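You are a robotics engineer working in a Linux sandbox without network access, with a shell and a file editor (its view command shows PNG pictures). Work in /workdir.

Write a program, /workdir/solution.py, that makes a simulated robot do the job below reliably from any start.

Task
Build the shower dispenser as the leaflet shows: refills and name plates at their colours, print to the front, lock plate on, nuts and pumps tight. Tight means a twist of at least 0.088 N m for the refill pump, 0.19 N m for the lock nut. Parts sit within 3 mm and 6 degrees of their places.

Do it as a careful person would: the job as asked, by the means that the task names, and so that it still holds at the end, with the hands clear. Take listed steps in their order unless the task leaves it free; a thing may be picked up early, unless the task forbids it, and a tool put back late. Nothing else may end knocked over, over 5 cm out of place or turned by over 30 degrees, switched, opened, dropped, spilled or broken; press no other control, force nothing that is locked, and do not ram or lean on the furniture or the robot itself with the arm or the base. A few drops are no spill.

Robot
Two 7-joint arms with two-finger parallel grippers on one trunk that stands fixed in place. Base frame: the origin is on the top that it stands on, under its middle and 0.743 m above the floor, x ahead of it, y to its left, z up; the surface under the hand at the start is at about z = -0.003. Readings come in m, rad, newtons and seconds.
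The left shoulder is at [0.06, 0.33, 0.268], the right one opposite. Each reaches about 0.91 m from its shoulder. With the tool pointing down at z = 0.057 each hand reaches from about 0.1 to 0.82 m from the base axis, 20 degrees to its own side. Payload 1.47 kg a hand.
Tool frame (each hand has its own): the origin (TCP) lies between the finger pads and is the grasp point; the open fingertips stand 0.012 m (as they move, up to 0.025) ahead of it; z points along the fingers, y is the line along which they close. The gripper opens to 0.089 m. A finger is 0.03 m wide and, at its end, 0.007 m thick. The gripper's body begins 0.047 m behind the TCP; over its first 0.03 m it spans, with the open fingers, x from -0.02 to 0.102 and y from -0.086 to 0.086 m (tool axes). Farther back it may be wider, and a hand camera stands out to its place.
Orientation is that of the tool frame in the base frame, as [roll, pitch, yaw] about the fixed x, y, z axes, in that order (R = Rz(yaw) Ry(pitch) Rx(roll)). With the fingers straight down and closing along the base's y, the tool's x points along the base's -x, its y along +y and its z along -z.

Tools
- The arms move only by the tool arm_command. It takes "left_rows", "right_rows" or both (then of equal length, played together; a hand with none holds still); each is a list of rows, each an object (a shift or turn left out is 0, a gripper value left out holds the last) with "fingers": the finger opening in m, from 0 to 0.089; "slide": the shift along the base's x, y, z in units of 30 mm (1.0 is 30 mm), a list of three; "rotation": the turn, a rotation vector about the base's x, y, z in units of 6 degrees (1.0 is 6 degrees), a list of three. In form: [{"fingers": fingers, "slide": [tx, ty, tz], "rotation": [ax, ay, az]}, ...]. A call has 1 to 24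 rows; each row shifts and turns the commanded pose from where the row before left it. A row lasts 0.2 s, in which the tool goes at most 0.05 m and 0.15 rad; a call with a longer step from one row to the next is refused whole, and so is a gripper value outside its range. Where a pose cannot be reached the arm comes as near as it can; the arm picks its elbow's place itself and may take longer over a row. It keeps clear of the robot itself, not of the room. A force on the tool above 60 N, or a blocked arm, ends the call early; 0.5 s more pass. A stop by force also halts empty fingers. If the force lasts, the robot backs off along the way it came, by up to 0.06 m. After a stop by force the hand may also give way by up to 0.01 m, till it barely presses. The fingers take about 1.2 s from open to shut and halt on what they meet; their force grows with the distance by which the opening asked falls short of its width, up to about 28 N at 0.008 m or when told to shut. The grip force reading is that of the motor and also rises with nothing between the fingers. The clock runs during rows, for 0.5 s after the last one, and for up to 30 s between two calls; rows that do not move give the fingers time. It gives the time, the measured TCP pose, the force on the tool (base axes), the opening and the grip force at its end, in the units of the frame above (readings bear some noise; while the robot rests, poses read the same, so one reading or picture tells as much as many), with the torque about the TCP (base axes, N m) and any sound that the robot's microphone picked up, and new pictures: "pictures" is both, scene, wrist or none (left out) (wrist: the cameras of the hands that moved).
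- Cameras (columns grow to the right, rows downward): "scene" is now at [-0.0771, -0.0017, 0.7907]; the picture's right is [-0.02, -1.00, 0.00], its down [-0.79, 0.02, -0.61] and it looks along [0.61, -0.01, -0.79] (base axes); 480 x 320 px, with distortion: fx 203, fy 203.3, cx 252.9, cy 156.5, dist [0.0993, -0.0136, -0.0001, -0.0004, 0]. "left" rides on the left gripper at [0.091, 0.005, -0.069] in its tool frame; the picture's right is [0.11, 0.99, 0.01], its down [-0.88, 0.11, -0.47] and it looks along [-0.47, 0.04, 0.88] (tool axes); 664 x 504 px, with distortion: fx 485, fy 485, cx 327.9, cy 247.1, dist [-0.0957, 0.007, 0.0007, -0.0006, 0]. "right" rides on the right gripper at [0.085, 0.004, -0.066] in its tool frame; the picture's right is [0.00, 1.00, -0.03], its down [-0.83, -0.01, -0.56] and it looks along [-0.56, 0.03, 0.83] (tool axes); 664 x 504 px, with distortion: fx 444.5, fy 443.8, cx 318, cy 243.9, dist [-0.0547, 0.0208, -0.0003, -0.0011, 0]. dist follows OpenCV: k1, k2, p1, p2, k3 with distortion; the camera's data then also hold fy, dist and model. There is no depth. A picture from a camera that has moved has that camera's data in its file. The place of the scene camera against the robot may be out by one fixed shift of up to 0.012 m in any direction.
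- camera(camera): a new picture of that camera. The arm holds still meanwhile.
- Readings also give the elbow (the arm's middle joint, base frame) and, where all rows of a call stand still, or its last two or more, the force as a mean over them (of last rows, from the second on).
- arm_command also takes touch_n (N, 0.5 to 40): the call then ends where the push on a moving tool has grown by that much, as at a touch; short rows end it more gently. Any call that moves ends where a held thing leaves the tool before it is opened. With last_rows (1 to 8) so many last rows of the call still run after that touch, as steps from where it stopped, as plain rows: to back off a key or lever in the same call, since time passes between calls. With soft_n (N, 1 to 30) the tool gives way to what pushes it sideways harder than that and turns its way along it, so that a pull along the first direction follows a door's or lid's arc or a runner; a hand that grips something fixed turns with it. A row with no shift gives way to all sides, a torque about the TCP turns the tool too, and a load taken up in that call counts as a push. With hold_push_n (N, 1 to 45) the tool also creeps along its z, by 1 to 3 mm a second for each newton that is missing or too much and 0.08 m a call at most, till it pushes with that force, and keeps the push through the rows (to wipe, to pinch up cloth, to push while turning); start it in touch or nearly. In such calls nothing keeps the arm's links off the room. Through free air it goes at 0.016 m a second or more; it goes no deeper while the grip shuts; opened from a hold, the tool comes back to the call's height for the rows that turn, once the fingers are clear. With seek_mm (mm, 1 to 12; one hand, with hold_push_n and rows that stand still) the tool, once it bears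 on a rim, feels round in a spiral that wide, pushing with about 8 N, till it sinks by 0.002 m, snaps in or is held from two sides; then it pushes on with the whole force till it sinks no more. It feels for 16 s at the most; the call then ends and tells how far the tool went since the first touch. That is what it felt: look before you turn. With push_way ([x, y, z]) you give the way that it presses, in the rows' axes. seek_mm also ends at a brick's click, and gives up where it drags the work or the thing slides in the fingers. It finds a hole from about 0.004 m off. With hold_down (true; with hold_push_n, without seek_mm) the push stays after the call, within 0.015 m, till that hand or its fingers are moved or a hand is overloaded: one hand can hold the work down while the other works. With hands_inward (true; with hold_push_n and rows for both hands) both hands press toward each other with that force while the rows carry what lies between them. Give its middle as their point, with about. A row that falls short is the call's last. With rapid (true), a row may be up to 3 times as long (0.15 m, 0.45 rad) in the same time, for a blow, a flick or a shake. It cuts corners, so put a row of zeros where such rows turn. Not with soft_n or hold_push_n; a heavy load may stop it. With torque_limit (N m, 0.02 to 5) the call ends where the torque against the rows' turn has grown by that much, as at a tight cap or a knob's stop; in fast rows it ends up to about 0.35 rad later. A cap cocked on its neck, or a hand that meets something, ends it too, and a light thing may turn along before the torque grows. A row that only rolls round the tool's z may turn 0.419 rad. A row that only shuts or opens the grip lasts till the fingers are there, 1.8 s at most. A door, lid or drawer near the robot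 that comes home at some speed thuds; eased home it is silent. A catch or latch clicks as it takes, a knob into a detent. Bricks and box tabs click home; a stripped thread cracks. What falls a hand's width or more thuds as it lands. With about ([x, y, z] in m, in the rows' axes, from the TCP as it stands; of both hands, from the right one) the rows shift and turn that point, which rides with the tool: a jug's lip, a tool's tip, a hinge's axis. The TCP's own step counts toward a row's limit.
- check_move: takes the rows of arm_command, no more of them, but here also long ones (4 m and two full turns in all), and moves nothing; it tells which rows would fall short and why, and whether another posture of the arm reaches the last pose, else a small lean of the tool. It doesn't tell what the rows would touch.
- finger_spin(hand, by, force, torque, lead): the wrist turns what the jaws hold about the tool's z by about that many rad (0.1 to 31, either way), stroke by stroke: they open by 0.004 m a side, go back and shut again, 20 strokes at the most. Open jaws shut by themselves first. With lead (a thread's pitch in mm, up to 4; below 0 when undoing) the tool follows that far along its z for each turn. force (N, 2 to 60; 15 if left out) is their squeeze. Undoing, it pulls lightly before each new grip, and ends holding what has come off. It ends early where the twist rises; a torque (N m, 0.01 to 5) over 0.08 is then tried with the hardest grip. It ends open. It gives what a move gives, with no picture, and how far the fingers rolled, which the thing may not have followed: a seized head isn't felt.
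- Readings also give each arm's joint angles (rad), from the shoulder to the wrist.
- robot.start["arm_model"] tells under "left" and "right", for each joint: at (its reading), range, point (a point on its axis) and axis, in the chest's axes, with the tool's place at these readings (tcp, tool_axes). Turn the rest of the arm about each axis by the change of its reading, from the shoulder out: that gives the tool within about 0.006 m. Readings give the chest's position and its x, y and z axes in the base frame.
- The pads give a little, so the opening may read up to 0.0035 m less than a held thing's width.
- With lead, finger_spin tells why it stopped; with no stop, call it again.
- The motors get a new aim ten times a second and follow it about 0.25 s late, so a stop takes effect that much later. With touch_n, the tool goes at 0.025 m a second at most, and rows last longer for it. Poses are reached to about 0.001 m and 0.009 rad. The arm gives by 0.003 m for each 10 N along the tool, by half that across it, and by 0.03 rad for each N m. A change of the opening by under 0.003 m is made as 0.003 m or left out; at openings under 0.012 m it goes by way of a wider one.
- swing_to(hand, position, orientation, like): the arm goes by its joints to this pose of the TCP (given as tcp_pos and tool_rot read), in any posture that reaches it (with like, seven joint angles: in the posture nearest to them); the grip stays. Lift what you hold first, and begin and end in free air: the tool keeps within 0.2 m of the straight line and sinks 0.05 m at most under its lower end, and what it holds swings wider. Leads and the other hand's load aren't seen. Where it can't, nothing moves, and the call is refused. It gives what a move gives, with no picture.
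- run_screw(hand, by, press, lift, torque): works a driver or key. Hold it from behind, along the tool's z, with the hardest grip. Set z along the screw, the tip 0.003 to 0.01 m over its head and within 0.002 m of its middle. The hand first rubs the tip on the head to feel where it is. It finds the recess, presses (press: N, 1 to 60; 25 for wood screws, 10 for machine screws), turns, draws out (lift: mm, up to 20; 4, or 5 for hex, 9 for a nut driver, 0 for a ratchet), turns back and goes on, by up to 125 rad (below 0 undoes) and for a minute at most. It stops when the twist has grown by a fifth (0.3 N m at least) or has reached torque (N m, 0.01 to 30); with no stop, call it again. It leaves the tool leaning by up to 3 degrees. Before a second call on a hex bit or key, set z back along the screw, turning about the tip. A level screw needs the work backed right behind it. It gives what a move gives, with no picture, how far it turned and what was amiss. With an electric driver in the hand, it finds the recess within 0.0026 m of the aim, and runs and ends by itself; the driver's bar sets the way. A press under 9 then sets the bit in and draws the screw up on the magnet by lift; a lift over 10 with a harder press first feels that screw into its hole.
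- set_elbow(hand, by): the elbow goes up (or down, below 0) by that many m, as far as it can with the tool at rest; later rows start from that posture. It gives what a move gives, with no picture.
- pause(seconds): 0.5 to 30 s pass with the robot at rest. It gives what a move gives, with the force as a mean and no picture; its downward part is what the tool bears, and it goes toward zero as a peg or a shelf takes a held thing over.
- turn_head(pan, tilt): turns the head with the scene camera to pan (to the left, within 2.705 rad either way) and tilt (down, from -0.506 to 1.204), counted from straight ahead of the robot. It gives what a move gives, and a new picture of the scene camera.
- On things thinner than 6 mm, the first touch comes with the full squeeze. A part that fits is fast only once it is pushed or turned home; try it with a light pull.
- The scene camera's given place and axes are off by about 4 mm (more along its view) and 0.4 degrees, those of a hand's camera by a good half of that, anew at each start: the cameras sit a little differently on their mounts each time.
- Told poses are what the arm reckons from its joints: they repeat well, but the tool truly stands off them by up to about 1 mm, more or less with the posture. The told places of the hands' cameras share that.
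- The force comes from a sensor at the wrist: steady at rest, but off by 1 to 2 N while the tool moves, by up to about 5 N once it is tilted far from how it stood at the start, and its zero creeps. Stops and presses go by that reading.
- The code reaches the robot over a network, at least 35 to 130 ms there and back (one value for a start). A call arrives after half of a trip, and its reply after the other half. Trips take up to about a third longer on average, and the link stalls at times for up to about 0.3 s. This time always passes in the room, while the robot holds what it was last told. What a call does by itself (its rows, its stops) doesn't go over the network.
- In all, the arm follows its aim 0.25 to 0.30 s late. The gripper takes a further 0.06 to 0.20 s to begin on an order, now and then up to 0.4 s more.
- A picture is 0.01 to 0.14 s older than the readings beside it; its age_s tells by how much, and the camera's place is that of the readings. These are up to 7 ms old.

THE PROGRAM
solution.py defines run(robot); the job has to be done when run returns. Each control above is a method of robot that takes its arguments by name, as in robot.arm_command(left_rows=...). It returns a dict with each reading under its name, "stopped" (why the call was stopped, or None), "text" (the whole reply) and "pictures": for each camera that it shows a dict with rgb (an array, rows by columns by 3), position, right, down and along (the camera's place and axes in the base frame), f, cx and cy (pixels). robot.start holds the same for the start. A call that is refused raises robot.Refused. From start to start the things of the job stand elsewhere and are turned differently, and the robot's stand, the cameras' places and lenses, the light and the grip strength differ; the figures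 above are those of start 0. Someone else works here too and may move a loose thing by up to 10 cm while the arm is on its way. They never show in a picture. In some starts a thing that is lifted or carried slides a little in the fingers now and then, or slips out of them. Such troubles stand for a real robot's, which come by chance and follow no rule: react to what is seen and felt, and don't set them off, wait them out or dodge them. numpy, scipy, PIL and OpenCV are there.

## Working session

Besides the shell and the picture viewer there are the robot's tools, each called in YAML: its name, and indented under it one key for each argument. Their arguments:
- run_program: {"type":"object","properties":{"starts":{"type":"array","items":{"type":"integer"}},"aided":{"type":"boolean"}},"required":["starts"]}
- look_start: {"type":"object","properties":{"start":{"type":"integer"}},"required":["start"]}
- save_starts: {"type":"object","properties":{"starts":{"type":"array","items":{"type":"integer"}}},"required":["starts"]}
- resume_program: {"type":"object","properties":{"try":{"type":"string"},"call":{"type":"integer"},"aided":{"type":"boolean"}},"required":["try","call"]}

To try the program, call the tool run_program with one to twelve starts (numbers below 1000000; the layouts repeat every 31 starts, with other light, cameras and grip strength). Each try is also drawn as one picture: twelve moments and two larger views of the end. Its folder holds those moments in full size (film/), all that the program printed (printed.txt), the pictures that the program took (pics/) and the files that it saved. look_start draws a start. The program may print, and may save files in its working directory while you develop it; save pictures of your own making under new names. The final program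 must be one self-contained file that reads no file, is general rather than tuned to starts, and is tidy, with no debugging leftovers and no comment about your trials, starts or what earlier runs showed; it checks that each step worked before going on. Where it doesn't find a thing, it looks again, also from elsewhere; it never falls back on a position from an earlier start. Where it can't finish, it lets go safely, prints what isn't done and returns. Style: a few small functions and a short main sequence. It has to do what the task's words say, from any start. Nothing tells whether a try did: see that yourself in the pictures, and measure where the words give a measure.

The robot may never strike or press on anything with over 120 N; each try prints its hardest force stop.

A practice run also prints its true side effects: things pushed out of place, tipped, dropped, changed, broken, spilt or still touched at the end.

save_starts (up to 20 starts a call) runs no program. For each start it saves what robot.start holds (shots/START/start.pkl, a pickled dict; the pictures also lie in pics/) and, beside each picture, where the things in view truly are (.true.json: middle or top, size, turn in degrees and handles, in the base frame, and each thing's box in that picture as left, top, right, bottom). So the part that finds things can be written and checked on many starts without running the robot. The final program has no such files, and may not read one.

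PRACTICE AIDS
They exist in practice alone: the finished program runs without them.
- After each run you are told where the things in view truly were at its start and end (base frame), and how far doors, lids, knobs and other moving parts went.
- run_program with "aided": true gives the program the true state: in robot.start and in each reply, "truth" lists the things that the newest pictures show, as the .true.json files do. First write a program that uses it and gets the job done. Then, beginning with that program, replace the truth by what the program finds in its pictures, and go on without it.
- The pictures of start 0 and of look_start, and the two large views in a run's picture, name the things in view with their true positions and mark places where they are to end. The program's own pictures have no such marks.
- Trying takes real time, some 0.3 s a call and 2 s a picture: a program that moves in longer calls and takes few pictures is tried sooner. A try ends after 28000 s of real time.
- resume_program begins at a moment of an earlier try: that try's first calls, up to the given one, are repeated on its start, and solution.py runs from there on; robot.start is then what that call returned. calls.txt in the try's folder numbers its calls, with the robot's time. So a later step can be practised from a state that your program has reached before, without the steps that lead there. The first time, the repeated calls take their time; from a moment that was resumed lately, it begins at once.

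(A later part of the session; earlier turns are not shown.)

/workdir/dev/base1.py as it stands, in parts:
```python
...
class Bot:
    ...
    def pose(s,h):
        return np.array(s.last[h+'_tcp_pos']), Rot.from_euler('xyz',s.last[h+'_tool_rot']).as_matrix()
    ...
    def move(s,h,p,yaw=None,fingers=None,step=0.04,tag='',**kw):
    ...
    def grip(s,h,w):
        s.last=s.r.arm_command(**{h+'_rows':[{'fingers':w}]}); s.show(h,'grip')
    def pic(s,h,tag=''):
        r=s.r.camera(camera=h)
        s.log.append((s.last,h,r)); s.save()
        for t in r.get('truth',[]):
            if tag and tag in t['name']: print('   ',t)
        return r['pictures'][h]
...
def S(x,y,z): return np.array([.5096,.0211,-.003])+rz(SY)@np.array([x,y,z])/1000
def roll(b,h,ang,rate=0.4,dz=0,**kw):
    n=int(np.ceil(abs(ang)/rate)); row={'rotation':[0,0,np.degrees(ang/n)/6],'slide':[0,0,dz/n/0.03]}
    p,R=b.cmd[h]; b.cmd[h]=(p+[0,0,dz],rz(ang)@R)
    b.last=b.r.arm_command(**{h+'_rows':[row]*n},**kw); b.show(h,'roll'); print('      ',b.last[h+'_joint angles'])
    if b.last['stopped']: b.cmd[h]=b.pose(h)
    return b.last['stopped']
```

View /workdir/pics/m.png

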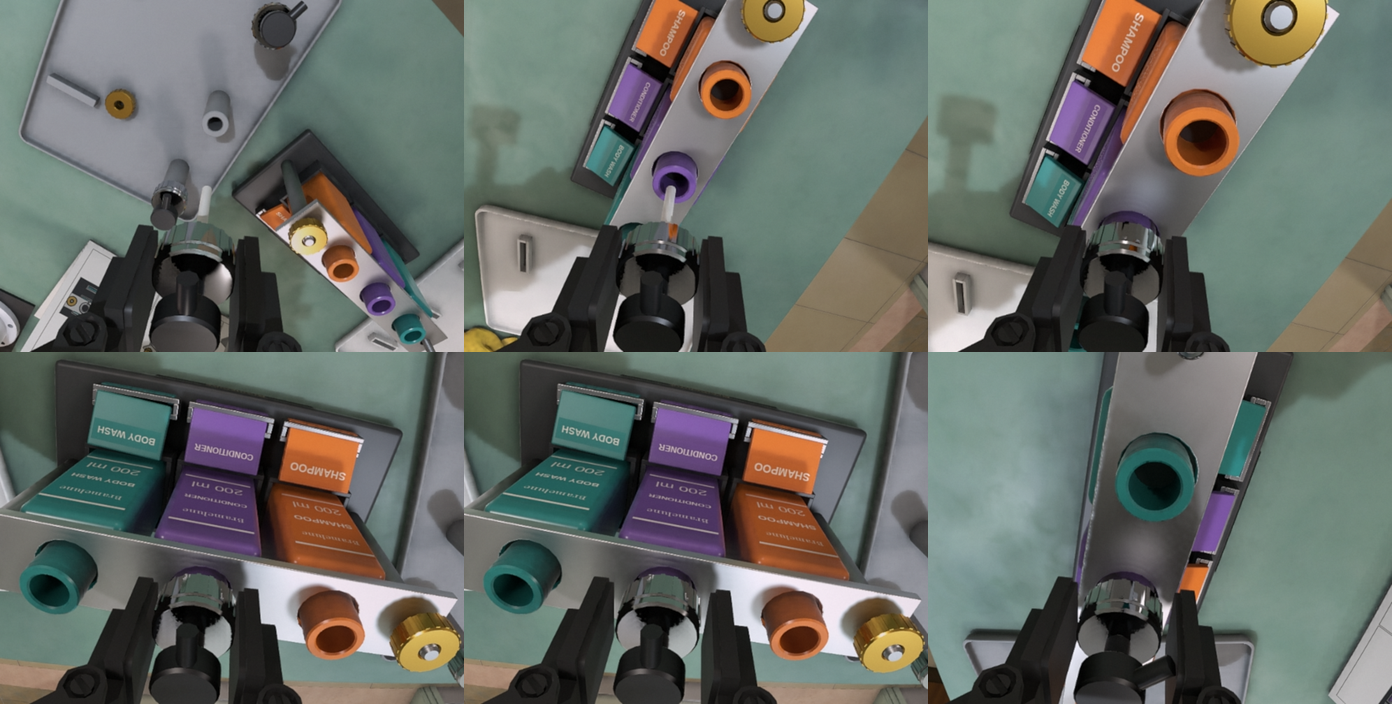

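```bash
cd /workdir && ls && ls dev runs && cat dev/base1.py && cat solution.py | tail -80
```

```text
dev
pics
runs
shots
solution.py
start0
stats.py
dev:
base0.py
base1.py
cal1.py
cal2.py
cam0.py
fix0.pkl
mont.py
truth.py
vis0.py

runs:
002_start1
004_start0
005_start0
006_start0
007_start0
007_start31
008_start0
009_start0
010_start0
011_start0
012_start0
013_start0
014_start0
015_start0
import numpy as np, pickle, cv2
from scipy.spatial.transform import Rotation as Rot
def rz(a): return Rot.from_euler('z',a).as_matrix()
def ry(a): return Rot.from_euler('y',a).as_matrix()
def wrap(a): return (a+np.pi)%(2*np.pi)-np.pi
SH={'left':np.array([.06,.33]),'right':np.array([.06,-.33])}
def down(yaw, pitch=0.0): return rz(yaw)@ry(pitch)@np.diag([1.,-1,-1])
def bearing(h,p): return np.arctan2(p[1]-SH[h][1],p[0]-SH[h][0])
def tip(w): return np.sqrt(.055**2-(w/2-.009)**2)-.030
D=np.radians
class Bot:
    def __init__(s,robot):
        s.r=robot; s.last=robot.start
        if 'left_tcp_pos' not in s.last: s.last=robot.pause(seconds=0.5)
        s.log=[]; s.cmd={h:s.pose(h) for h in ('left','right')}
    def pose(s,h):
        return np.array(s.last[h+'_tcp_pos']), Rot.from_euler('xyz',s.last[h+'_tool_rot']).as_matrix()
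    def show(s,h,tag=''):
        l=s.last;p,R=s.pose(h)
        extra=[x for x in l['text'].split('\n') if not x.startswith(('left_','right_','chest','head','clock','stopped','left joints','right joints'))]
        print(tag,h,p,'yaw %.1f'%np.degrees(np.arctan2(R[1,0],R[0,0])),'err',np.round((p-s.cmd[h][0])*1000,1),'F',l[h+'_force'],'T',l[h+'_ft_torque'],'w',l[h+'_width'],l[h+'_gripper_force'],'t',l['clock'],(l['stopped'] or '')[:100],extra)
    def move(s,h,p,yaw=None,fingers=None,step=0.04,tag='',**kw):
        p0,R0=s.cmd[h]; p=np.array(p,float)
        y0=np.arctan2(R0[1,0],R0[0,0]); y0=bearing(h,p0)+wrap(y0-bearing(h,p0))
        y1=y0 if yaw is None else bearing(h,p)+wrap(yaw-bearing(h,p))
        n=int(max(1,np.ceil(np.linalg.norm(p-p0)/step),np.ceil(abs(y1-y0)/0.14)))
        rows=[];R=R0
        for i in range(n):
            R1=down(y0+(y1-y0)*(i+1)/n)
            row={'slide':list((p-p0)/n/0.03),'rotation':list(np.degrees(Rot.from_matrix(R1@R.T).as_rotvec())/6)};R=R1
            if fingers is not None: row['fingers']=fingers
            rows.append(row)
        s.cmd[h]=(p,R)
        for i in range(0,n,24):
            s.last=s.r.arm_command(**{h+'_rows':rows[i:i+24]},**kw)
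            if s.last['stopped']: break
        s.show(h,tag)
        if s.last['stopped']:
            s.cmd[h]=s.pose(h)
            assert 'touch_n' in kw
        return s.last
    def z(s,h,z,**kw):
        p=s.cmd[h][0].copy();p[2]=z;return s.move(h,p,**kw)
    def grip(s,h,w):
        s.last=s.r.arm_command(**{h+'_rows':[{'fingers':w}]}); s.show(h,'grip')
    def pic(s,h,tag=''):
        r=s.r.camera(camera=h)
        s.log.append((s.last,h,r)); s.save()
        for t in r.get('truth',[]):
            if tag and tag in t['name']: print('   ',t)
        return r['pictures'][h]
    def save(s): pickle.dump(s.log,open('log.pkl','wb'))
SY=D(-101.58)
def S(x,y,z): return np.array([.5096,.0211,-.003])+rz(SY)@np.array([x,y,z])/1000
def roll(b,h,ang,rate=0.4,dz=0,**kw):
    n=int(np.ceil(abs(ang)/rate)); row={'rotation':[0,0,np.degrees(ang/n)/6],'slide':[0,0,dz/n/0.03]}
    p,R=b.cmd[h]; b.cmd[h]=(p+[0,0,dz],rz(ang)@R)
    b.last=b.r.arm_command(**{h+'_rows':[row]*n},**kw); b.show(h,'roll'); print('      ',b.last[h+'_joint angles'])
    if b.last['stopped']: b.cmd[h]=b.pose(h)
    return b.last['stopped']
from scipy.spatial.transform import Rotation as Rot
def rz(a): return Rot.from_euler('z',a).as_matrix()
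def ry(a): return Rot.from_euler('y',a).as_matrix()
def wrap(a): return (a+np.pi)%(2*np.pi)-np.pi
SH={'left':np.array([.06,.33]),'right':np.array([.06,-.33])}
def down(yaw, pitch=0.0): return rz(yaw)@ry(pitch)@np.diag([1.,-1,-1])
def bearing(h,p): return np.arctan2(p[1]-SH[h][1],p[0]-SH[h][0])
def tip(w): return np.sqrt(.055**2-(w/2-.009)**2)-.030
D=np.radians
class Bot:
    def __init__(s,robot):
        s.r=robot; s.last=robot.start
        if 'left_tcp_pos' not in s.last: s.last=robot.pause(seconds=0.5)
        s.log=[]; s.cmd={h:s.pose(h) for h in ('left','right')}
    def pose(s,h):
        return np.array(s.last[h+'_tcp_pos']), Rot.from_euler('xyz',s.last[h+'_tool_rot']).as_matrix()
    def show(s,h,tag=''):
        l=s.last;p,R=s.pose(h)
        extra=[x for x in l['text'].split('\n') if not x.startswith(('left_','right_','chest','head','clock','stopped','left joints','right joints'))]
        print(tag,h,p,'yaw %.1f'%np.degrees(np.arctan2(R[1,0],R[0,0])),'err',np.round((p-s.cmd[h][0])*1000,1),'F',l[h+'_force'],'T',l[h+'_ft_torque'],'w',l[h+'_width'],l[h+'_gripper_force'],'t',l['clock'],(l['stopped'] or '')[:100],extra)
    def move(s,h,p,yaw=None,fingers=None,step=0.04,tag='',**kw):
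        p0,R0=s.cmd[h]; p=np.array(p,float)
        y0=np.arctan2(R0[1,0],R0[0,0]); y0=bearing(h,p0)+wrap(y0-bearing(h,p0))
        y1=y0 if yaw is None else bearing(h,p)+wrap(yaw-bearing(h,p))
        n=int(max(1,np.ceil(np.linalg.norm(p-p0)/step),np.ceil(abs(y1-y0)/0.14)))
        rows=[];R=R0
        for i in range(n):
            R1=down(y0+(y1-y0)*(i+1)/n)
            row={'slide':list((p-p0)/n/0.03),'rotation':list(np.degrees(Rot.from_matrix(R1@R.T).as_rotvec())/6)};R=R1
            if fingers is not None: row['fingers']=fingers
            rows.append(row)
        s.cmd[h]=(p,R)
        for i in range(0,n,24):
            s.last=s.r.arm_command(**{h+'_rows':rows[i:i+24]},**kw)
            if s.last['stopped']: break
        s.show(h,tag)
        if s.last['stopped']:
            s.cmd[h]=s.pose(h)
            assert 'touch_n' in kw
        return s.last
    def z(s,h,z,**kw):
        p=s.cmd[h][0].copy();p[2]=z;return s.move(h,p,**kw)
    def grip(s,h,w):
        s.last=s.r.arm_command(**{h+'_rows':[{'fingers':w}]}); s.show(h,'grip')
    def pic(s,h,tag=''):
        r=s.r.camera(camera=h)
        s.log.append((s.last,h,r)); s.save()
        for t in r.get('truth',[]):
            if tag and tag in t['name']: print('   ',t)
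        return r['pictures'][h]
    def save(s): pickle.dump(s.log,open('log.pkl','wb'))
SY=D(-101.58)
def S(x,y,z): return np.array([.5096,.0211,-.003])+rz(SY)@np.array([x,y,z])/1000
def roll(b,h,ang,rate=0.4,dz=0,**kw):
    n=int(np.ceil(abs(ang)/rate)); row={'rotation':[0,0,np.degrees(ang/n)/6],'slide':[0,0,dz/n/0.03]}
    p,R=b.cmd[h]; b.cmd[h]=(p+[0,0,dz],rz(ang)@R)
    b.last=b.r.arm_command(**{h+'_rows':[row]*n},**kw); b.show(h,'roll'); print('      ',b.last[h+'_joint angles'])
    if b.last['stopped']: b.cmd[h]=b.pose(h)
    return b.last['stopped']
def run(robot):
    b=Bot(robot);h='left'
    b.z(h,0.22)
    b.move(h,[.5417,.2071,.22],D(28),fingers=0.045)
    b.z(h,0.057+tip(.03))
    b.grip(h,0)
    b.z(h,0.17,step=0.01)
    b.z(h,0.24)
    b.pic(h,'refill pump')
    b.move(h,S(0,0,243),D(100))
    b.move(h,S(0,0,136+50+27.5))
    b.pic(h)
    b.move(h,S(0,0,115+27.5),touch_n=3,step=0.004,tag='insert')
    b.pic(h,'refill pump')
    for i in range(10):
        if roll(b,h,-0.5,rate=0.125,dz=-0.0002,torque_limit=0.05): break
    b.pic(h,'refill pump')
    b.grip(h,0.036)
    b.pic(h,'refill pump')
    roll(b,h,1.6,rate=0.1,torque_limit=0.05)
    b.pic(h,'refill pump')
```

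```bash
cd /workdir && cat dev/vis0.py dev/cal2.py dev/cam0.py dev/truth.py dev/mont.py
```

```text
import numpy as np, cv2, pickle
from collections import namedtuple
from scipy.spatial.transform import Rotation as Rot
UP=np.array([0.,0,1])
def frame(p=(0,0,0),turn=(0,0,0)):
    T=np.eye(4); T[:3,:3]=Rot.from_rotvec(turn).as_matrix(); T[:3,3]=p; return T
def apply(T,P): return np.asarray(P)@T[:3,:3].T+T[:3,3]
def unit(v): return v/np.maximum(np.linalg.norm(v,axis=-1,keepdims=True),1e-12)
inv=np.linalg.inv
Solid=namedtuple('Solid','x y hx hy z0 z1 r fillet hollow',defaults=(0,0,False))
def rod(x,y,r,z0,z1,fillet=0,hollow=False): return Solid(x,y,r,r,z0,z1,r,fillet,hollow)
def solid_distance(s,P):
    a=np.abs(P[...,0]-s.x)-(s.hx-s.r); b=np.abs(P[...,1]-s.y)-(s.hy-s.r)
    side=np.hypot(np.maximum(a,0),np.maximum(b,0))+np.minimum(np.maximum(a,b),0)-s.r
    end=np.maximum(s.z0-P[...,2],P[...,2]-s.z1)
    return np.hypot(np.maximum(side,0),np.maximum(end,0))+np.minimum(np.maximum(side,end),0)
def distance(shape,P): return np.min([solid_distance(s,P) for s in shape if not s.hollow],0)
def outline(shape,eye,counts=None,gap=3):
    """points, tangents, valid"""
    Ps,Ts,Vs=[],[],[]
    for s,s0 in zip(shape,counts or shape):
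        core,out=[],[]
        for q,(sx,sy) in enumerate(((1,1),(-1,1),(-1,-1),(1,-1))):
            c=np.array([sx*(s.hx-s.r),sy*(s.hy-s.r),0]); c0=np.array([s0.hx-s0.r,s0.hy-s0.r])
            n=int(np.ceil(s0.r*2.5/gap))
            for a in (q+(np.arange(n)+.5)/max(n,1))*np.pi/2:
                core.append(c); out.append([np.cos(a),np.sin(a),0])
            n=int(2*c0[q%2]/gap); a=(q+1)*np.pi/2
            for t in (np.arange(n)+.5)/max(n,1):
                d=c.copy(); d[q%2]*=1-2*t; core.append(d); out.append([np.cos(a),np.sin(a),0])
            n=int((s0.z1-s0.z0-2*s0.fillet)/gap)
            if n and not s.hollow:
                z=s.z0+s.fillet+(s.z1-s.z0-2*s.fillet)*(np.arange(n)+.5)/n
                P=c+[s.x,s.y,0]+z[:,None]*UP
                side=unit(np.cross(UP,P[0]-eye))
                if s0.r==0: Ps.append(P);Ts.append(np.tile(UP,(n,1)));Vs.append(np.ones(n,bool))
                elif s0.hx==s0.r and s0.hy==s0.r:
                    if q<2: Ps.append(P+side*s.r*(1-2*q));Ts.append(np.tile(UP,(n,1)));Vs.append(np.ones(n,bool))
                else:
                    side=side*np.sign(side@[sx,sy,0])
                    Ps.append(P+side*s.r);Ts.append(np.tile(UP,(n,1)));Vs.append(np.full(n,side[0]*sx>=0 and side[1]*sy>=0))
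        core=np.array(core)+[s.x,s.y,0];out=np.array(out);T=np.cross(UP,out)
        for z,up in ((s.z1,1),(s.z0,-1))[:2-s.hollow]:
            P=core+out*(s.r-s.fillet)+UP*(z-up*s.fillet)
            n=unit(np.cross(T,P-eye)); n*=np.sign(np.sum(n*(out+up*UP),1))[:,None]
            Ps.append(P+n*s.fillet);Ts.append(T);Vs.append((s0.fillet==0)|((n[:,2]*up>=0)&(np.sum(n*out,1)>=0)))
    return np.vstack(Ps),np.vstack(Ts),np.concatenate(Vs)
STEPS=np.geomspace(1.5,160,30)
def visible(shape,P,eye):
    R=P[:,None]+unit(eye-P)[:,None]*STEPS[:,None]
    return distance(shape,R.astype(np.float32)).min(1)>-0.2
class View:
    def __init__(s,c,hand):
        s.c=c;s.hand=hand;s.rgb=c['rgb']
        s.told=np.eye(4);s.told[:3,:3]=Rot.from_matrix(np.array([c['right'],c['down'],c['along']]).T).as_matrix();s.told[:3,3]=c['position']
        s.tone=cv2.GaussianBlur(c['rgb'].astype(np.float32),(0,0),0.7)
    def pix(s,q):
        c=s.c; z=np.maximum(q[...,2],1e-3)
        x,y=np.clip(q[...,0]/z,-1.3,1.3),np.clip(q[...,1]/z,-1.3,1.3)
        k1,k2,p1,p2,k3=c['dist']; r=x*x+y*y; g=1+r*(k1+r*(k2+r*k3))
        return np.stack([c['f']*(x*g+2*p1*x*y+p2*(r+2*x*x))+c['cx'],c['fy']*(y*g+p1*(r+2*y*y)+2*p2*x*y)+c['cy']],-1)
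def sample(img,uv):
    uv=uv.astype(np.float32); return cv2.remap(img,uv[...,0],uv[...,1],cv2.INTER_LINEAR,borderMode=cv2.BORDER_REPLICATE)
def find_edges(v,uv,n,reach):
    d=np.arange(-reach-1.5,reach+1.51,0.5); t=n[:,::-1]*[1,-1]
    prof=sum(sample(v.tone,(uv+k*t)[:,None]+n[:,None]*d[:,None]) for k in (-1.5,0,1.5))/3
    g=np.linalg.norm(prof[:,2:]-prof[:,:-2],axis=2); d=d[1:-1]
    peak=(g[:,1:-1]>=g[:,2:])&(g[:,1:-1]>g[:,:-2])
    sc=peak*np.sqrt(g[:,1:-1])*np.exp(-0.5*(d[1:-1]/(0.7*reach))**2)
    i=sc.argmax(1)+1;k=np.arange(len(i))
    a,b,c=g[k,i-1],g[k,i],g[k,i+1]
    off=d[i]+0.25*(c-a)/np.maximum(2*b-a-c,1e-6)
    w=(sc.max(1)>0)*np.clip((b-2)/8,0,1)
    return uv+n*np.where(w>0,off,0)[:,None],w
def fit(build,x0,sig,views,reaches=(8,6,4,3,2,2),show=None):
    """build(x)->(list of (shape,pose4x4 incl scale), fixes dict)"""
    x=np.array(x0,float);sig=np.array(sig,float)
    things0,_=build(x)
    def proj(x,keep=None):
        things,fix=build(x); out=[];K=[]
        for vi,v in enumerate(views):
            UV=[];N=[];KK=[]
            for (shape,T),(s0,_) in zip(things,things0):
                M=inv(v.told@fix[v.hand])@(T(v) if callable(T) else T); eye=inv(M)[:3,3]
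                P,Tn,ok=outline(shape,eye,s0)
                uv=v.pix(apply(M,P)); UV.append(uv)
                if keep is None:
                    t=v.pix(apply(M,P+Tn*.1))-uv; N.append(unit(t)[:,::-1]*[1,-1])
                    ok=ok&(uv>6).all(1)&(uv<np.array(v.rgb.shape[1::-1])-7).all(1)
                    ok[ok]=visible(shape,P[ok],eye); KK.append(ok)
            if keep is None:
                k=np.concatenate(KK); out.append((np.vstack(UV)[k],np.vstack(N)[k],k))
            else: out.append(np.vstack(UV)[keep[vi]])
        return out
    for reach in reaches:
        o=proj(x);keep=[k for _,_,k in o]
        e=[find_edges(v,uv,n,reach) if len(uv) else (uv,np.zeros(0)) for v,(uv,n,k) in zip(views,o)]
        tgt=np.vstack([a for a,w in e]);w=np.concatenate([w for a,w in e]);n=np.vstack([n for _,n,_ in o])
        res=lambda x:np.sum((np.vstack(proj(x,keep))-tgt)*n,1)
        r=res(x);J=np.array([(res(x+np.eye(len(x))[i]*sig[i]*1e-4)-r)/1e-4 for i in range(len(x))]).T
        J[np.abs(J)>1e3]=0
        dx=np.zeros(len(x))
        for it in range(6):
            W=w/(1+((r+J@dx)/(reach/4))**2)**2
            H=J.T@(J*W[:,None])+np.eye(len(x))
            dx=-np.linalg.solve(H,J.T@(W*r)+(x-x0)/sig)
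        x=x+dx*sig
    rr=r+J@dx
    print('inliers',np.mean((np.abs(rr)<1)*w).round(2),'med',np.median(np.abs(rr[w>0.5])).round(2))
    ims=[]
    for v,(uv,n,k) in zip(views,proj(x)):
        if not len(uv): continue
        lo=np.maximum(uv.min(0)-15,0).astype(int);hi=(uv.max(0)+15).astype(int)
        im=v.rgb[lo[1]:hi[1],lo[0]:hi[0]];z=min((show or 700)/im.shape[1],(show or 700)*.75/im.shape[0])
        im=cv2.resize((255*(im/255)**0.75).astype(np.uint8),None,fx=z,fy=z,interpolation=cv2.INTER_CUBIC)
        for p in (uv-lo+.5)*z-.5: cv2.circle(im,tuple(np.round(p*16).astype(int)),14,(255,0,0),-1,cv2.LINE_AA,4)
        ims.append(im)
    return x,np.sqrt(np.diag(inv(H)))*sig,ims
def fitd(build,par,views,**kw):
    names=list(par);x0=np.array([par[k][0] for k in names],float);sig=[par[k][1] for k in names]
    from types import SimpleNamespace as NS
    x,sd,ims=fit(lambda x:build(NS(**dict(zip(names,x)))),x0,sig,views,**kw)
    print(', '.join(f'{k}={a:.2f}({b:.2f})' for k,a,b in zip(names,x,sd)))
    return {k:(a,par[k][1]) for k,a in zip(names,x)},ims
def place(x,y,z,yaw,s=1): return frame(np.array([x,y,z])/1000,[0,0,np.radians(yaw)])@np.diag([s/1000]*3+[1])
import sys; sys.path.insert(0,'/workdir/dev')
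from vis0 import *; from mont import mont
STAND=[Solid(0,-13.9,110.8,53.9,3.3,13,2,2)]
for k in (-1,0,1):
    STAND+=[Solid(k*56,0,26.3,26.3,13,32.8),Solid(k*56,0,23.4,23.4,13,32.8,hollow=True),Solid(k*56,-53.2,25.15,6,13,24.8),Solid(k*56,-53.2,22.15,2.95,13,24.8,hollow=True)]
for k in (-1,1): STAND+=[rod(k*97.4,0,6.73,13,112.1),rod(k*97.4,0,3.95,112.1,133,1)]
if __name__=='__main__':
  run,hand=sys.argv[1],sys.argv[2]
  L=pickle.load(open(f'/workdir/runs/{run}/log.pkl','rb'))
  V=[View(r['pictures'][h],h) for t,h,r in L if h==hand]
  def build(p):
    return [(STAND,place(p.x,p.y,p.z,p.yaw,1+p.s/100))],{hand:frame(np.array([p.cx,p.cy,p.cz])/1000,np.radians([p.ca,p.cb,p.cc]))}
  par=dict(x=(509.5,5),y=(21.2,5),z=(-3,3),yaw=(-101.6,2),s=(0,3),cx=(0,3),cy=(0,3),cz=(0,5),ca=(0,.3),cb=(0,.3),cc=(0,.3))
  r,ims=fitd(build,par,V,reaches=(12,8,6,4,4,3,3,2,2))
  for v in V:
    q={k:(a,b if k in('x','y','z','yaw') else 1e-4) for k,(a,b) in r.items()}
    fitd(build,q,[v],reaches=(6,4,3,2))
import numpy as np, cv2, pickle
from scipy.spatial.transform import Rotation as Rot
def rz(a): return Rot.from_euler('z',a).as_matrix()
def axes(c): return np.array([c['right'],c['down'],c['along']])
def project(c,P):
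    q=(np.asarray(P)-c['position'])@axes(c).T
    x,y=q[...,0]/q[...,2],q[...,1]/q[...,2]
    k1,k2,p1,p2,k3=c['dist']; r=x*x+y*y; g=1+r*(k1+r*(k2+r*k3))
    return np.stack([c['f']*(x*g+2*p1*x*y+p2*(r+2*x*x))+c['cx'],c['fy']*(y*g+p1*(r+2*y*y)+2*p2*x*y)+c['cy']],-1)
def ray(c,uv):
    K=np.array([[c['f'],0,c['cx']],[0,c['fy'],c['cy']],[0,0,1]])
    n=cv2.undistortPoints(np.array(uv,float).reshape(-1,1,2),K,np.array(c['dist'],float)).reshape(-1,2)
    d=np.c_[n,np.ones(len(n))]@axes(c); return d/np.linalg.norm(d,axis=1)[:,None]
def tri(obs):
    A=np.zeros((3,3));b=np.zeros(3)
    for c,uv in obs:
        d=ray(c,uv)[0];M=np.eye(3)-np.outer(d,d);A+=M;b+=M@c['position']
    p=np.linalg.solve(A,b); return p,[np.round(project(c,p)-uv,1) for c,uv in obs]
def ortho(c,o,ex,ey,xr,yr,res):
    xs=np.arange(xr[0],xr[1],res);ys=np.arange(yr[1],yr[0],-res)
    P=np.array(o)+xs[None,:,None]*np.array(ex)+ys[:,None,None]*np.array(ey)
    uv=project(c,P).astype(np.float32)
    return cv2.remap(c['rgb'],uv[...,0],uv[...,1],cv2.INTER_CUBIC)
def grid(im,xr,yr,res,step=0.01,gamma=0.7):
    im=(255*(im/255.)**gamma).astype(np.uint8).copy()
    for x in np.arange(np.ceil(xr[0]/step)*step,xr[1],step):
        u=int(round((x-xr[0])/res)); cv2.putText(im,'%d'%round(x*1000),(u-8,10),0,0.33,(255,255,0))
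        for y in np.arange(np.ceil(yr[0]/step)*step,yr[1],step):
            v=int(round((yr[1]-y)/res)); cv2.circle(im,(u,v),1,(255,0,0),-1)
    for y in np.arange(np.ceil(yr[0]/step)*step,yr[1],step):
        v=int(round((yr[1]-y)/res)); cv2.putText(im,'%d'%round(y*1000),(0,v+3),0,0.33,(255,255,0))
    return im
import json,numpy as np
def truth(s):
    seen={}
    for c in ['scene','left','right']:
        for t in json.load(open(f'/workdir/shots/{s%31}/pics/000_{c}.true.json'))['things']:
            seen[(t['name'],tuple(t['centre']))]=t
    T={}
    for t in seen.values(): T.setdefault(t['name'],[]).append(t)
    return T
import sys
from PIL import Image
def mont(files,cols=2,scale=1.0,out='/workdir/pics/m.png'):
    ims=[Image.open(f).convert('RGB') if isinstance(f,str) else Image.fromarray(f) for f in files]
    ims=[m.resize((int(m.width*scale),int(m.height*scale)),Image.LANCZOS) for m in ims]
    w=max(m.width for m in ims);h=max(m.height for m in ims)
    W=Image.new('RGB',(w*cols,h*((len(ims)+cols-1)//cols)))
    for i,m in enumerate(ims): W.paste(m,(i%cols*w,i//cols*h))
    W.save(out)
if __name__=='__main__': mont(sys.argv[3:],int(sys.argv[1]),float(sys.argv[2]))
```

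View /workdir/start0/pics/000_scene.png

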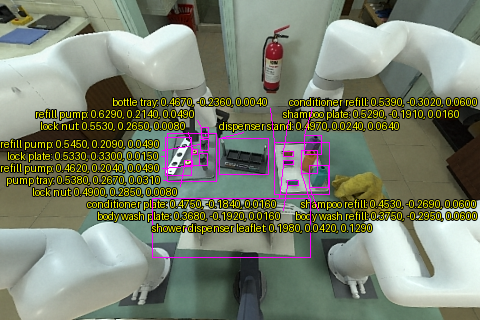

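```bash
cd /workdir && tail -20 runs/015_start0/calls.txt; tail -30 runs/015_start0/printed.txt | cut -c1-330; ls runs/015_start0 runs/015_start0/pics | head -60
```

```text
164 331.3 s arm_command
165 332.3 s arm_command
166 332.4 s camera
167 336.5 s arm_command
168 336.6 s camera
169 338.1 s arm_command
170 339.6 s arm_command
171 341.1 s arm_command
172 342.5 s arm_command
173 344.0 s arm_command
174 345.4 s arm_command
175 346.9 s arm_command
176 348.4 s arm_command
177 349.8 s arm_command
178 351.3 s arm_command
179 351.4 s camera
180 353.3 s arm_command
181 353.4 s camera
182 357.3 s arm_command
183 357.4 s camera
roll left [0.5086 0.0204 0.1503] yaw 42.7 err [-0.4  0.  -0.1] F [-2.4, 1.0, 0.7] T [-0.01, 0.05, 0.02] w 0.0304 27.4 t 339.6  []
       [0.23, 0.358, 0.415, 1.841, -0.164, 0.983, 1.461]
roll left [0.5087 0.0207 0.1501] yaw 14.1 err [-0.3  0.3 -0.1] F [-2.8, 0.6, 0.8] T [0.04, 0.05, 0.03] w 0.0304 27.8 t 341.1  []
       [0.175, 0.368, 0.48, 1.841, -0.195, 0.988, 0.983]
roll left [0.5088 0.021  0.1498] yaw -14.7 err [-0.2  0.6 -0.2] F [-1.5, 0.5, 2.4] T [0.02, 0.0, 0.02] w 0.0304 27.7 t 342.5  []
       [0.115, 0.379, 0.548, 1.843, -0.232, 0.988, 0.504]
roll left [0.509  0.0212 0.1496] yaw -43.3 err [ 0.   0.8 -0.2] F [-1.5, 3.0, 3.3] T [0.02, 0.09, 0.01] w 0.0304 27.6 t 344.0  []
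       [0.019, 0.405, 0.661, 1.84, -0.293, 1.0, 0.045]
roll left [0.5095 0.0212 0.1494] yaw -72.0 err [ 0.5  0.8 -0.2] F [-2.4, 2.7, 3.2] T [-0.02, 0.04, 0.03] w 0.0304 28.3 t 345.4  []
       [-0.044, 0.428, 0.737, 1.836, -0.339, 1.011, -0.426]
roll left [0.5097 0.0212 0.1492] yaw -100.3 err [ 0.7  0.8 -0.2] F [0.8, 2.3, 2.6] T [0.02, 0.02, 0.0] w 0.0304 27.9 t 346.9  []
       [-0.108, 0.456, 0.813, 1.834, -0.387, 1.019, -0.887]
roll left [0.5099 0.0211 0.149 ] yaw -129.1 err [ 0.9  0.7 -0.2] F [0.9, 2.8, 2.6] T [-0.02, 0.08, 0.02] w 0.0304 28.3 t 348.4  []
       [-0.194, 0.503, 0.925, 1.833, -0.468, 1.04, -1.335]
roll left [0.5101 0.0208 0.1487] yaw -157.5 err [ 1.1  0.4 -0.3] F [1.5, 1.1, 2.4] T [0.04, -0.01, 0.02] w 0.0304 28.3 t 349.8  []
       [-0.255, 0.548, 1.009, 1.827, -0.534, 1.063, -1.789]
roll left [0.51   0.0206 0.1485] yaw 173.5 err [ 1.   0.2 -0.3] F [2.7, 1.2, 3.7] T [0.05, 0.1, 0.02] w 0.0304 28.0 t 351.3  []
       [-0.312, 0.602, 1.093, 1.824, -0.607, 1.089, -2.25]
    {'name': 'refill pump', 'centre': [0.629, 0.214, 0.049], 'size': [0.03, 0.037, 0.089], 'yaw': 78.0, 'tilt': 0, 'foot_top_z': [0.004, 0.094]}
    {'name': 'refill pump', 'centre': [0.506, 0.021, 0.116], 'size': [0.03, 0.037, 0.089], 'yaw': -95.0, 'tilt': 0, 'foot_top_z': [0.071, 0.161]}
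    {'name': 'refill pump', 'centre': [0.462, 0.204, 0.049], 'size': [0.03, 0.037, 0.089], 'yaw': 112.0, 'tilt': 0, 'foot_top_z': [0.004, 0.094]}
grip left [0.5099 0.0205 0.1484] yaw 173.8 err [ 0.9  0.1 -0.4] F [0.1, 0.0, 0.2] T [-0.02, 0.03, 0.01] w 0.0356 0.1 t 353.3  []
    {'name': 'refill pump', 'centre': [0.629, 0.214, 0.049], 'size': [0.03, 0.037, 0.089], 'yaw': 78.0, 'tilt': 0, 'foot_top_z': [0.004, 0.094]}
    {'name': 'refill pump', 'centre': [0.506, 0.021, 0.116], 'size': [0.03, 0.037, 0.089], 'yaw': -95.0, 'tilt': 0, 'foot_top_z': [0.071, 0.161]}
    {'name': 'refill pump', 'centre': [0.462, 0.204, 0.049], 'size': [0.03, 0.037, 0.089], 'yaw': 112.0, 'tilt': 0, 'foot_top_z': [0.004, 0.094]}
roll left [0.5092 0.0201 0.147 ] yaw -94.6 err [ 0.2 -0.3 -1.8] F [-0.6, -0.4, 0.7] T [0.0, 0.02, 0.01] w 0.0356 0.4 t 357.3  []
       [-0.079, 0.447, 0.78, 1.84, -0.372, 1.011, -0.794]
    {'name': 'refill pump', 'centre': [0.629, 0.214, 0.049], 'size': [0.03, 0.037, 0.089], 'yaw': 78.0, 'tilt': 0, 'foot_top_z': [0.004, 0.094]}
    {'name': 'refill pump', 'centre': [0.507, 0.019, 0.116], 'size': [0.03, 0.037, 0.089], 'yaw': -57.0, 'tilt': 0, 'foot_top_z': [0.072, 0.161]}
    {'name': 'refill pump', 'centre': [0.462, 0.204, 0.049], 'size': [0.03, 0.037, 0.089], 'yaw': 112.0, 'tilt': 0, 'foot_top_z': [0.004, 0.094]}
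runs/015_start0:
calls.txt
film
film.png
log.pkl
pics
printed.txt
solution.py

runs/015_start0/pics:
195_left.json
195_left.png
203_left.json
203_left.png
206_left.json
206_left.png
208_left.json
208_left.png
220_left.json
220_left.png
222_left.json
222_left.png
224_left.json
224_left.png
```

```bash
cd /workdir && cat dev/base1.py > solution.py; cat >> solution.py <<'E'
def run(robot):
    b=Bot(robot);h='left'
    for k in range(9):
        z=b.pose(h)[0][2]
        b.z(h,z+0.042)
        roll(b,h,np.pi)
        b.move(h,S(0,0,0)*[1,1,0]+[0,0,z-0.001],step=0.02)
        b.grip(h,0)
        stop=None
        for i in range(4):
            stop=roll(b,h,-np.pi/4,rate=0.1,torque_limit=0.06)
            if stop: break
        b.pic(h,'refill pump')
        if stop: break
        b.grip(h,0.036)
    for i in range(8):
        roll(b,h,-0.04,rate=0.04)
        if b.last[h+'_ft_torque'][2]>0.2: break
    b.pic(h,'refill pump')
E
```

```text
(no output)
```

resume_program:
  try: "015_start0"
  call: 181
  aided: true

```text
start 0: the program ran to its end; ended at 407 s after 36 calls; force stops 0; side effects: triple pump1 is still touched; picture: runs/016_start0/film.png
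truly, at the start (base frame, m): dispenser stand middle [0.497, 0.024, 0.064], turned -102.0 degrees; shampoo refill middle [0.453, -0.269, 0.06], turned 56.0 degrees; shampoo plate middle [0.529, -0.191, 0.016], turned -89.0 degrees; conditioner refill middle [0.539, -0.302, 0.06], turned -58.0 degrees; conditioner plate middle [0.475, -0.184, 0.016], turned 89.0 degrees; body wash refill middle [0.375, -0.295, 0.06], turned 3.0 degrees; body wash plate middle [0.368, -0.192, 0.016], turned -91.0 degrees; lock plate middle [0.533, 0.33, 0.015], turned -13.0 degrees; lock nut middle [0.553, 0.265, 0.008], turned 67.0 degrees; lock nut middle [0.49, 0.285, 0.008], turned 121.0 degrees; refill pump middle [0.629, 0.214, 0.049], turned 78.0 degrees; refill pump middle [0.545, 0.209, 0.049], turned 118.0 degrees; refill pump middle [0.462, 0.204, 0.049], turned 112.0 degrees; shower dispenser leaflet middle [0.198, 0.042, 0.129], turned 85.0 degrees; bottle tray middle [0.467, -0.236, 0.004], turned 92.0 degrees; pump tray middle [0.538, 0.267, 0.031], turned 93.0 degrees
truly, at the end (base frame, m): dispenser stand middle [0.496, 0.024, 0.064], turned -101.0 degrees; shampoo refill middle [0.521, 0.075, 0.069], turned -101.0 degrees; shampoo plate middle [0.48, 0.084, 0.028], turned -101.0 degrees; conditioner refill middle [0.509, 0.021, 0.069], turned -103.0 degrees; conditioner plate middle [0.469, 0.029, 0.028], turned -101.0 degrees; body wash refill middle [0.499, -0.035, 0.069], turned -101.0 degrees; body wash plate middle [0.459, -0.027, 0.028], turned -104.0 degrees; lock plate middle [0.509, 0.021, 0.111], turned -102.0 degrees; lock nut middle [0.529, 0.116, 0.121], turned -35.0 degrees; lock nut middle [0.49, 0.285, 0.008], turned 121.0 degrees; refill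 pump middle [0.629, 0.214, 0.049], turned 78.0 degrees; refill pump middle [0.511, 0.024, 0.112], turned 157.0 degrees; refill pump middle [0.462, 0.204, 0.049], turned 112.0 degrees; pump tray middle [0.538, 0.267, 0.031], turned 93.0 degrees; bottle tray middle [0.466, -0.236, 0.004], turned 92.0 degrees; shower dispenser leaflet middle [0.198, 0.042, 0.129], turned 85.0 degrees
, 1.845, -0.475, 1.023, -0.749]
roll left [0.5086 0.0213 0.1406] yaw -99.2 err [-1.   0.2 -1.9] F [-0.7, 2.0, -0.1] T [-0.01, 0.02, -0.03] w 0.0304 28.0 t 400.1 stopped in row 3 (left hand): the torque grew by the amount asked; the commanded pose is now the mea []
       [-0.201, 0.52, 0.93, 1.843, -0.48, 1.026, -0.806]
    {'name': 'refill pump', 'centre': [0.629, 0.214, 0.049], 'size': [0.03, 0.037, 0.089], 'yaw': 78.0, 'tilt': 0, 'foot_top_z': [0.004, 0.094]}
    {'name': 'refill pump', 'centre': [0.509, 0.024, 0.112], 'size': [0.03, 0.037, 0.089], 'yaw': 172.0, 'tilt': 0, 'foot_top_z': [0.068, 0.157]}
    {'name': 'refill pump', 'centre': [0.462, 0.204, 0.049], 'size': [0.03, 0.037, 0.089], 'yaw': 112.0, 'tilt': 0, 'foot_top_z': [0.004, 0.094]}
roll left [0.5086 0.0213 0.1406] yaw -101.3 err [0. 0. 0.] F [-1.1, 1.2, 2.2] T [0.0, -0.01, 0.05] w 0.0304 27.6 t 401.8  []
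       [-0.204, 0.524, 0.935, 1.843, -0.485, 1.026, -0.841]
roll left [0.5086 0.0213 0.1406] yaw -103.7 err [0. 0. 0.] F [-0.7, 1.0, 2.7] T [0.05, 0.03, 0.07] w 0.0304 27.6 t 402.7  []
       [-0.209, 0.527, 0.942, 1.841, -0.49, 1.028, -0.88]
roll left [0.5086 0.0213 0.1406] yaw -105.7 err [0. 0. 0.] F [-1.1, 1.3, 2.9] T [0.0, -0.02, 0.07] w 0.0304 27.6 t 403.6  []
       [-0.213, 0.531, 0.948, 1.841, -0.496, 1.03, -0.911]
roll left [0.5086 0.0213 0.1406] yaw -108.1 err [0. 0. 0.] F [-1.0, 1.3, 3.1] T [-0.03, 0.04, 0.09] w 0.0304 27.8 t 404.4  []
       [-0.218, 0.534, 0.955, 1.84, -0.501, 1.033, -0.949]
roll left [0.5087 0.0213 0.1405] yaw -110.4 err [ 0.1  0.  -0.1] F [-1.4, 0.9, 3.2] T [0.04, -0.01, 0.08] w 0.0304 28.0 t 405.3  []
       [-0.223, 0.538, 0.96, 1.84, -0.506, 1.035, -0.986]
roll left [0.5089 0.0215 0.1405] yaw -112.5 err [ 0.3  0.2 -0.1] F [-0.9, 1.1, 2.6] T [0.04, 0.0, 0.14] w 0.0304 28.0 t 406.2  []
       [-0.227, 0.541, 0.967, 1.84, -0.511, 1.037, -1.021]
roll left [0.5094 0.0219 0.1404] yaw -114.1 err [ 0.8  0.6 -0.2] F [1.6, 0.0, 1.8] T [-0.01, 0.0, 0.56] w 0.0304 27.8 t 407.0  []
       [-0.232, 0.543, 0.97, 1.84, -0.515, 1.037, -1.047]
    {'name': 'refill pump', 'centre': [0.629, 0.214, 0.049], 'size': [0.03, 0.037, 0.089], 'yaw': 78.0, 'tilt': 0, 'foot_top_z': [0.004, 0.094]}
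    {'name': 'refill pump', 'centre': [0.511, 0.024, 0.112], 'size': [0.03, 0.037, 0.089], 'yaw': 157.0, 'tilt': 0, 'foot_top_z': [0.067, 0.157]}
    {'name': 'refill pump', 'centre': [0.462, 0.204, 0.049], 'size': [0.03, 0.037, 0.089], 'yaw': 112.0, 'tilt': 0, 'foot_top_z': [0.004, 0.094]}
```

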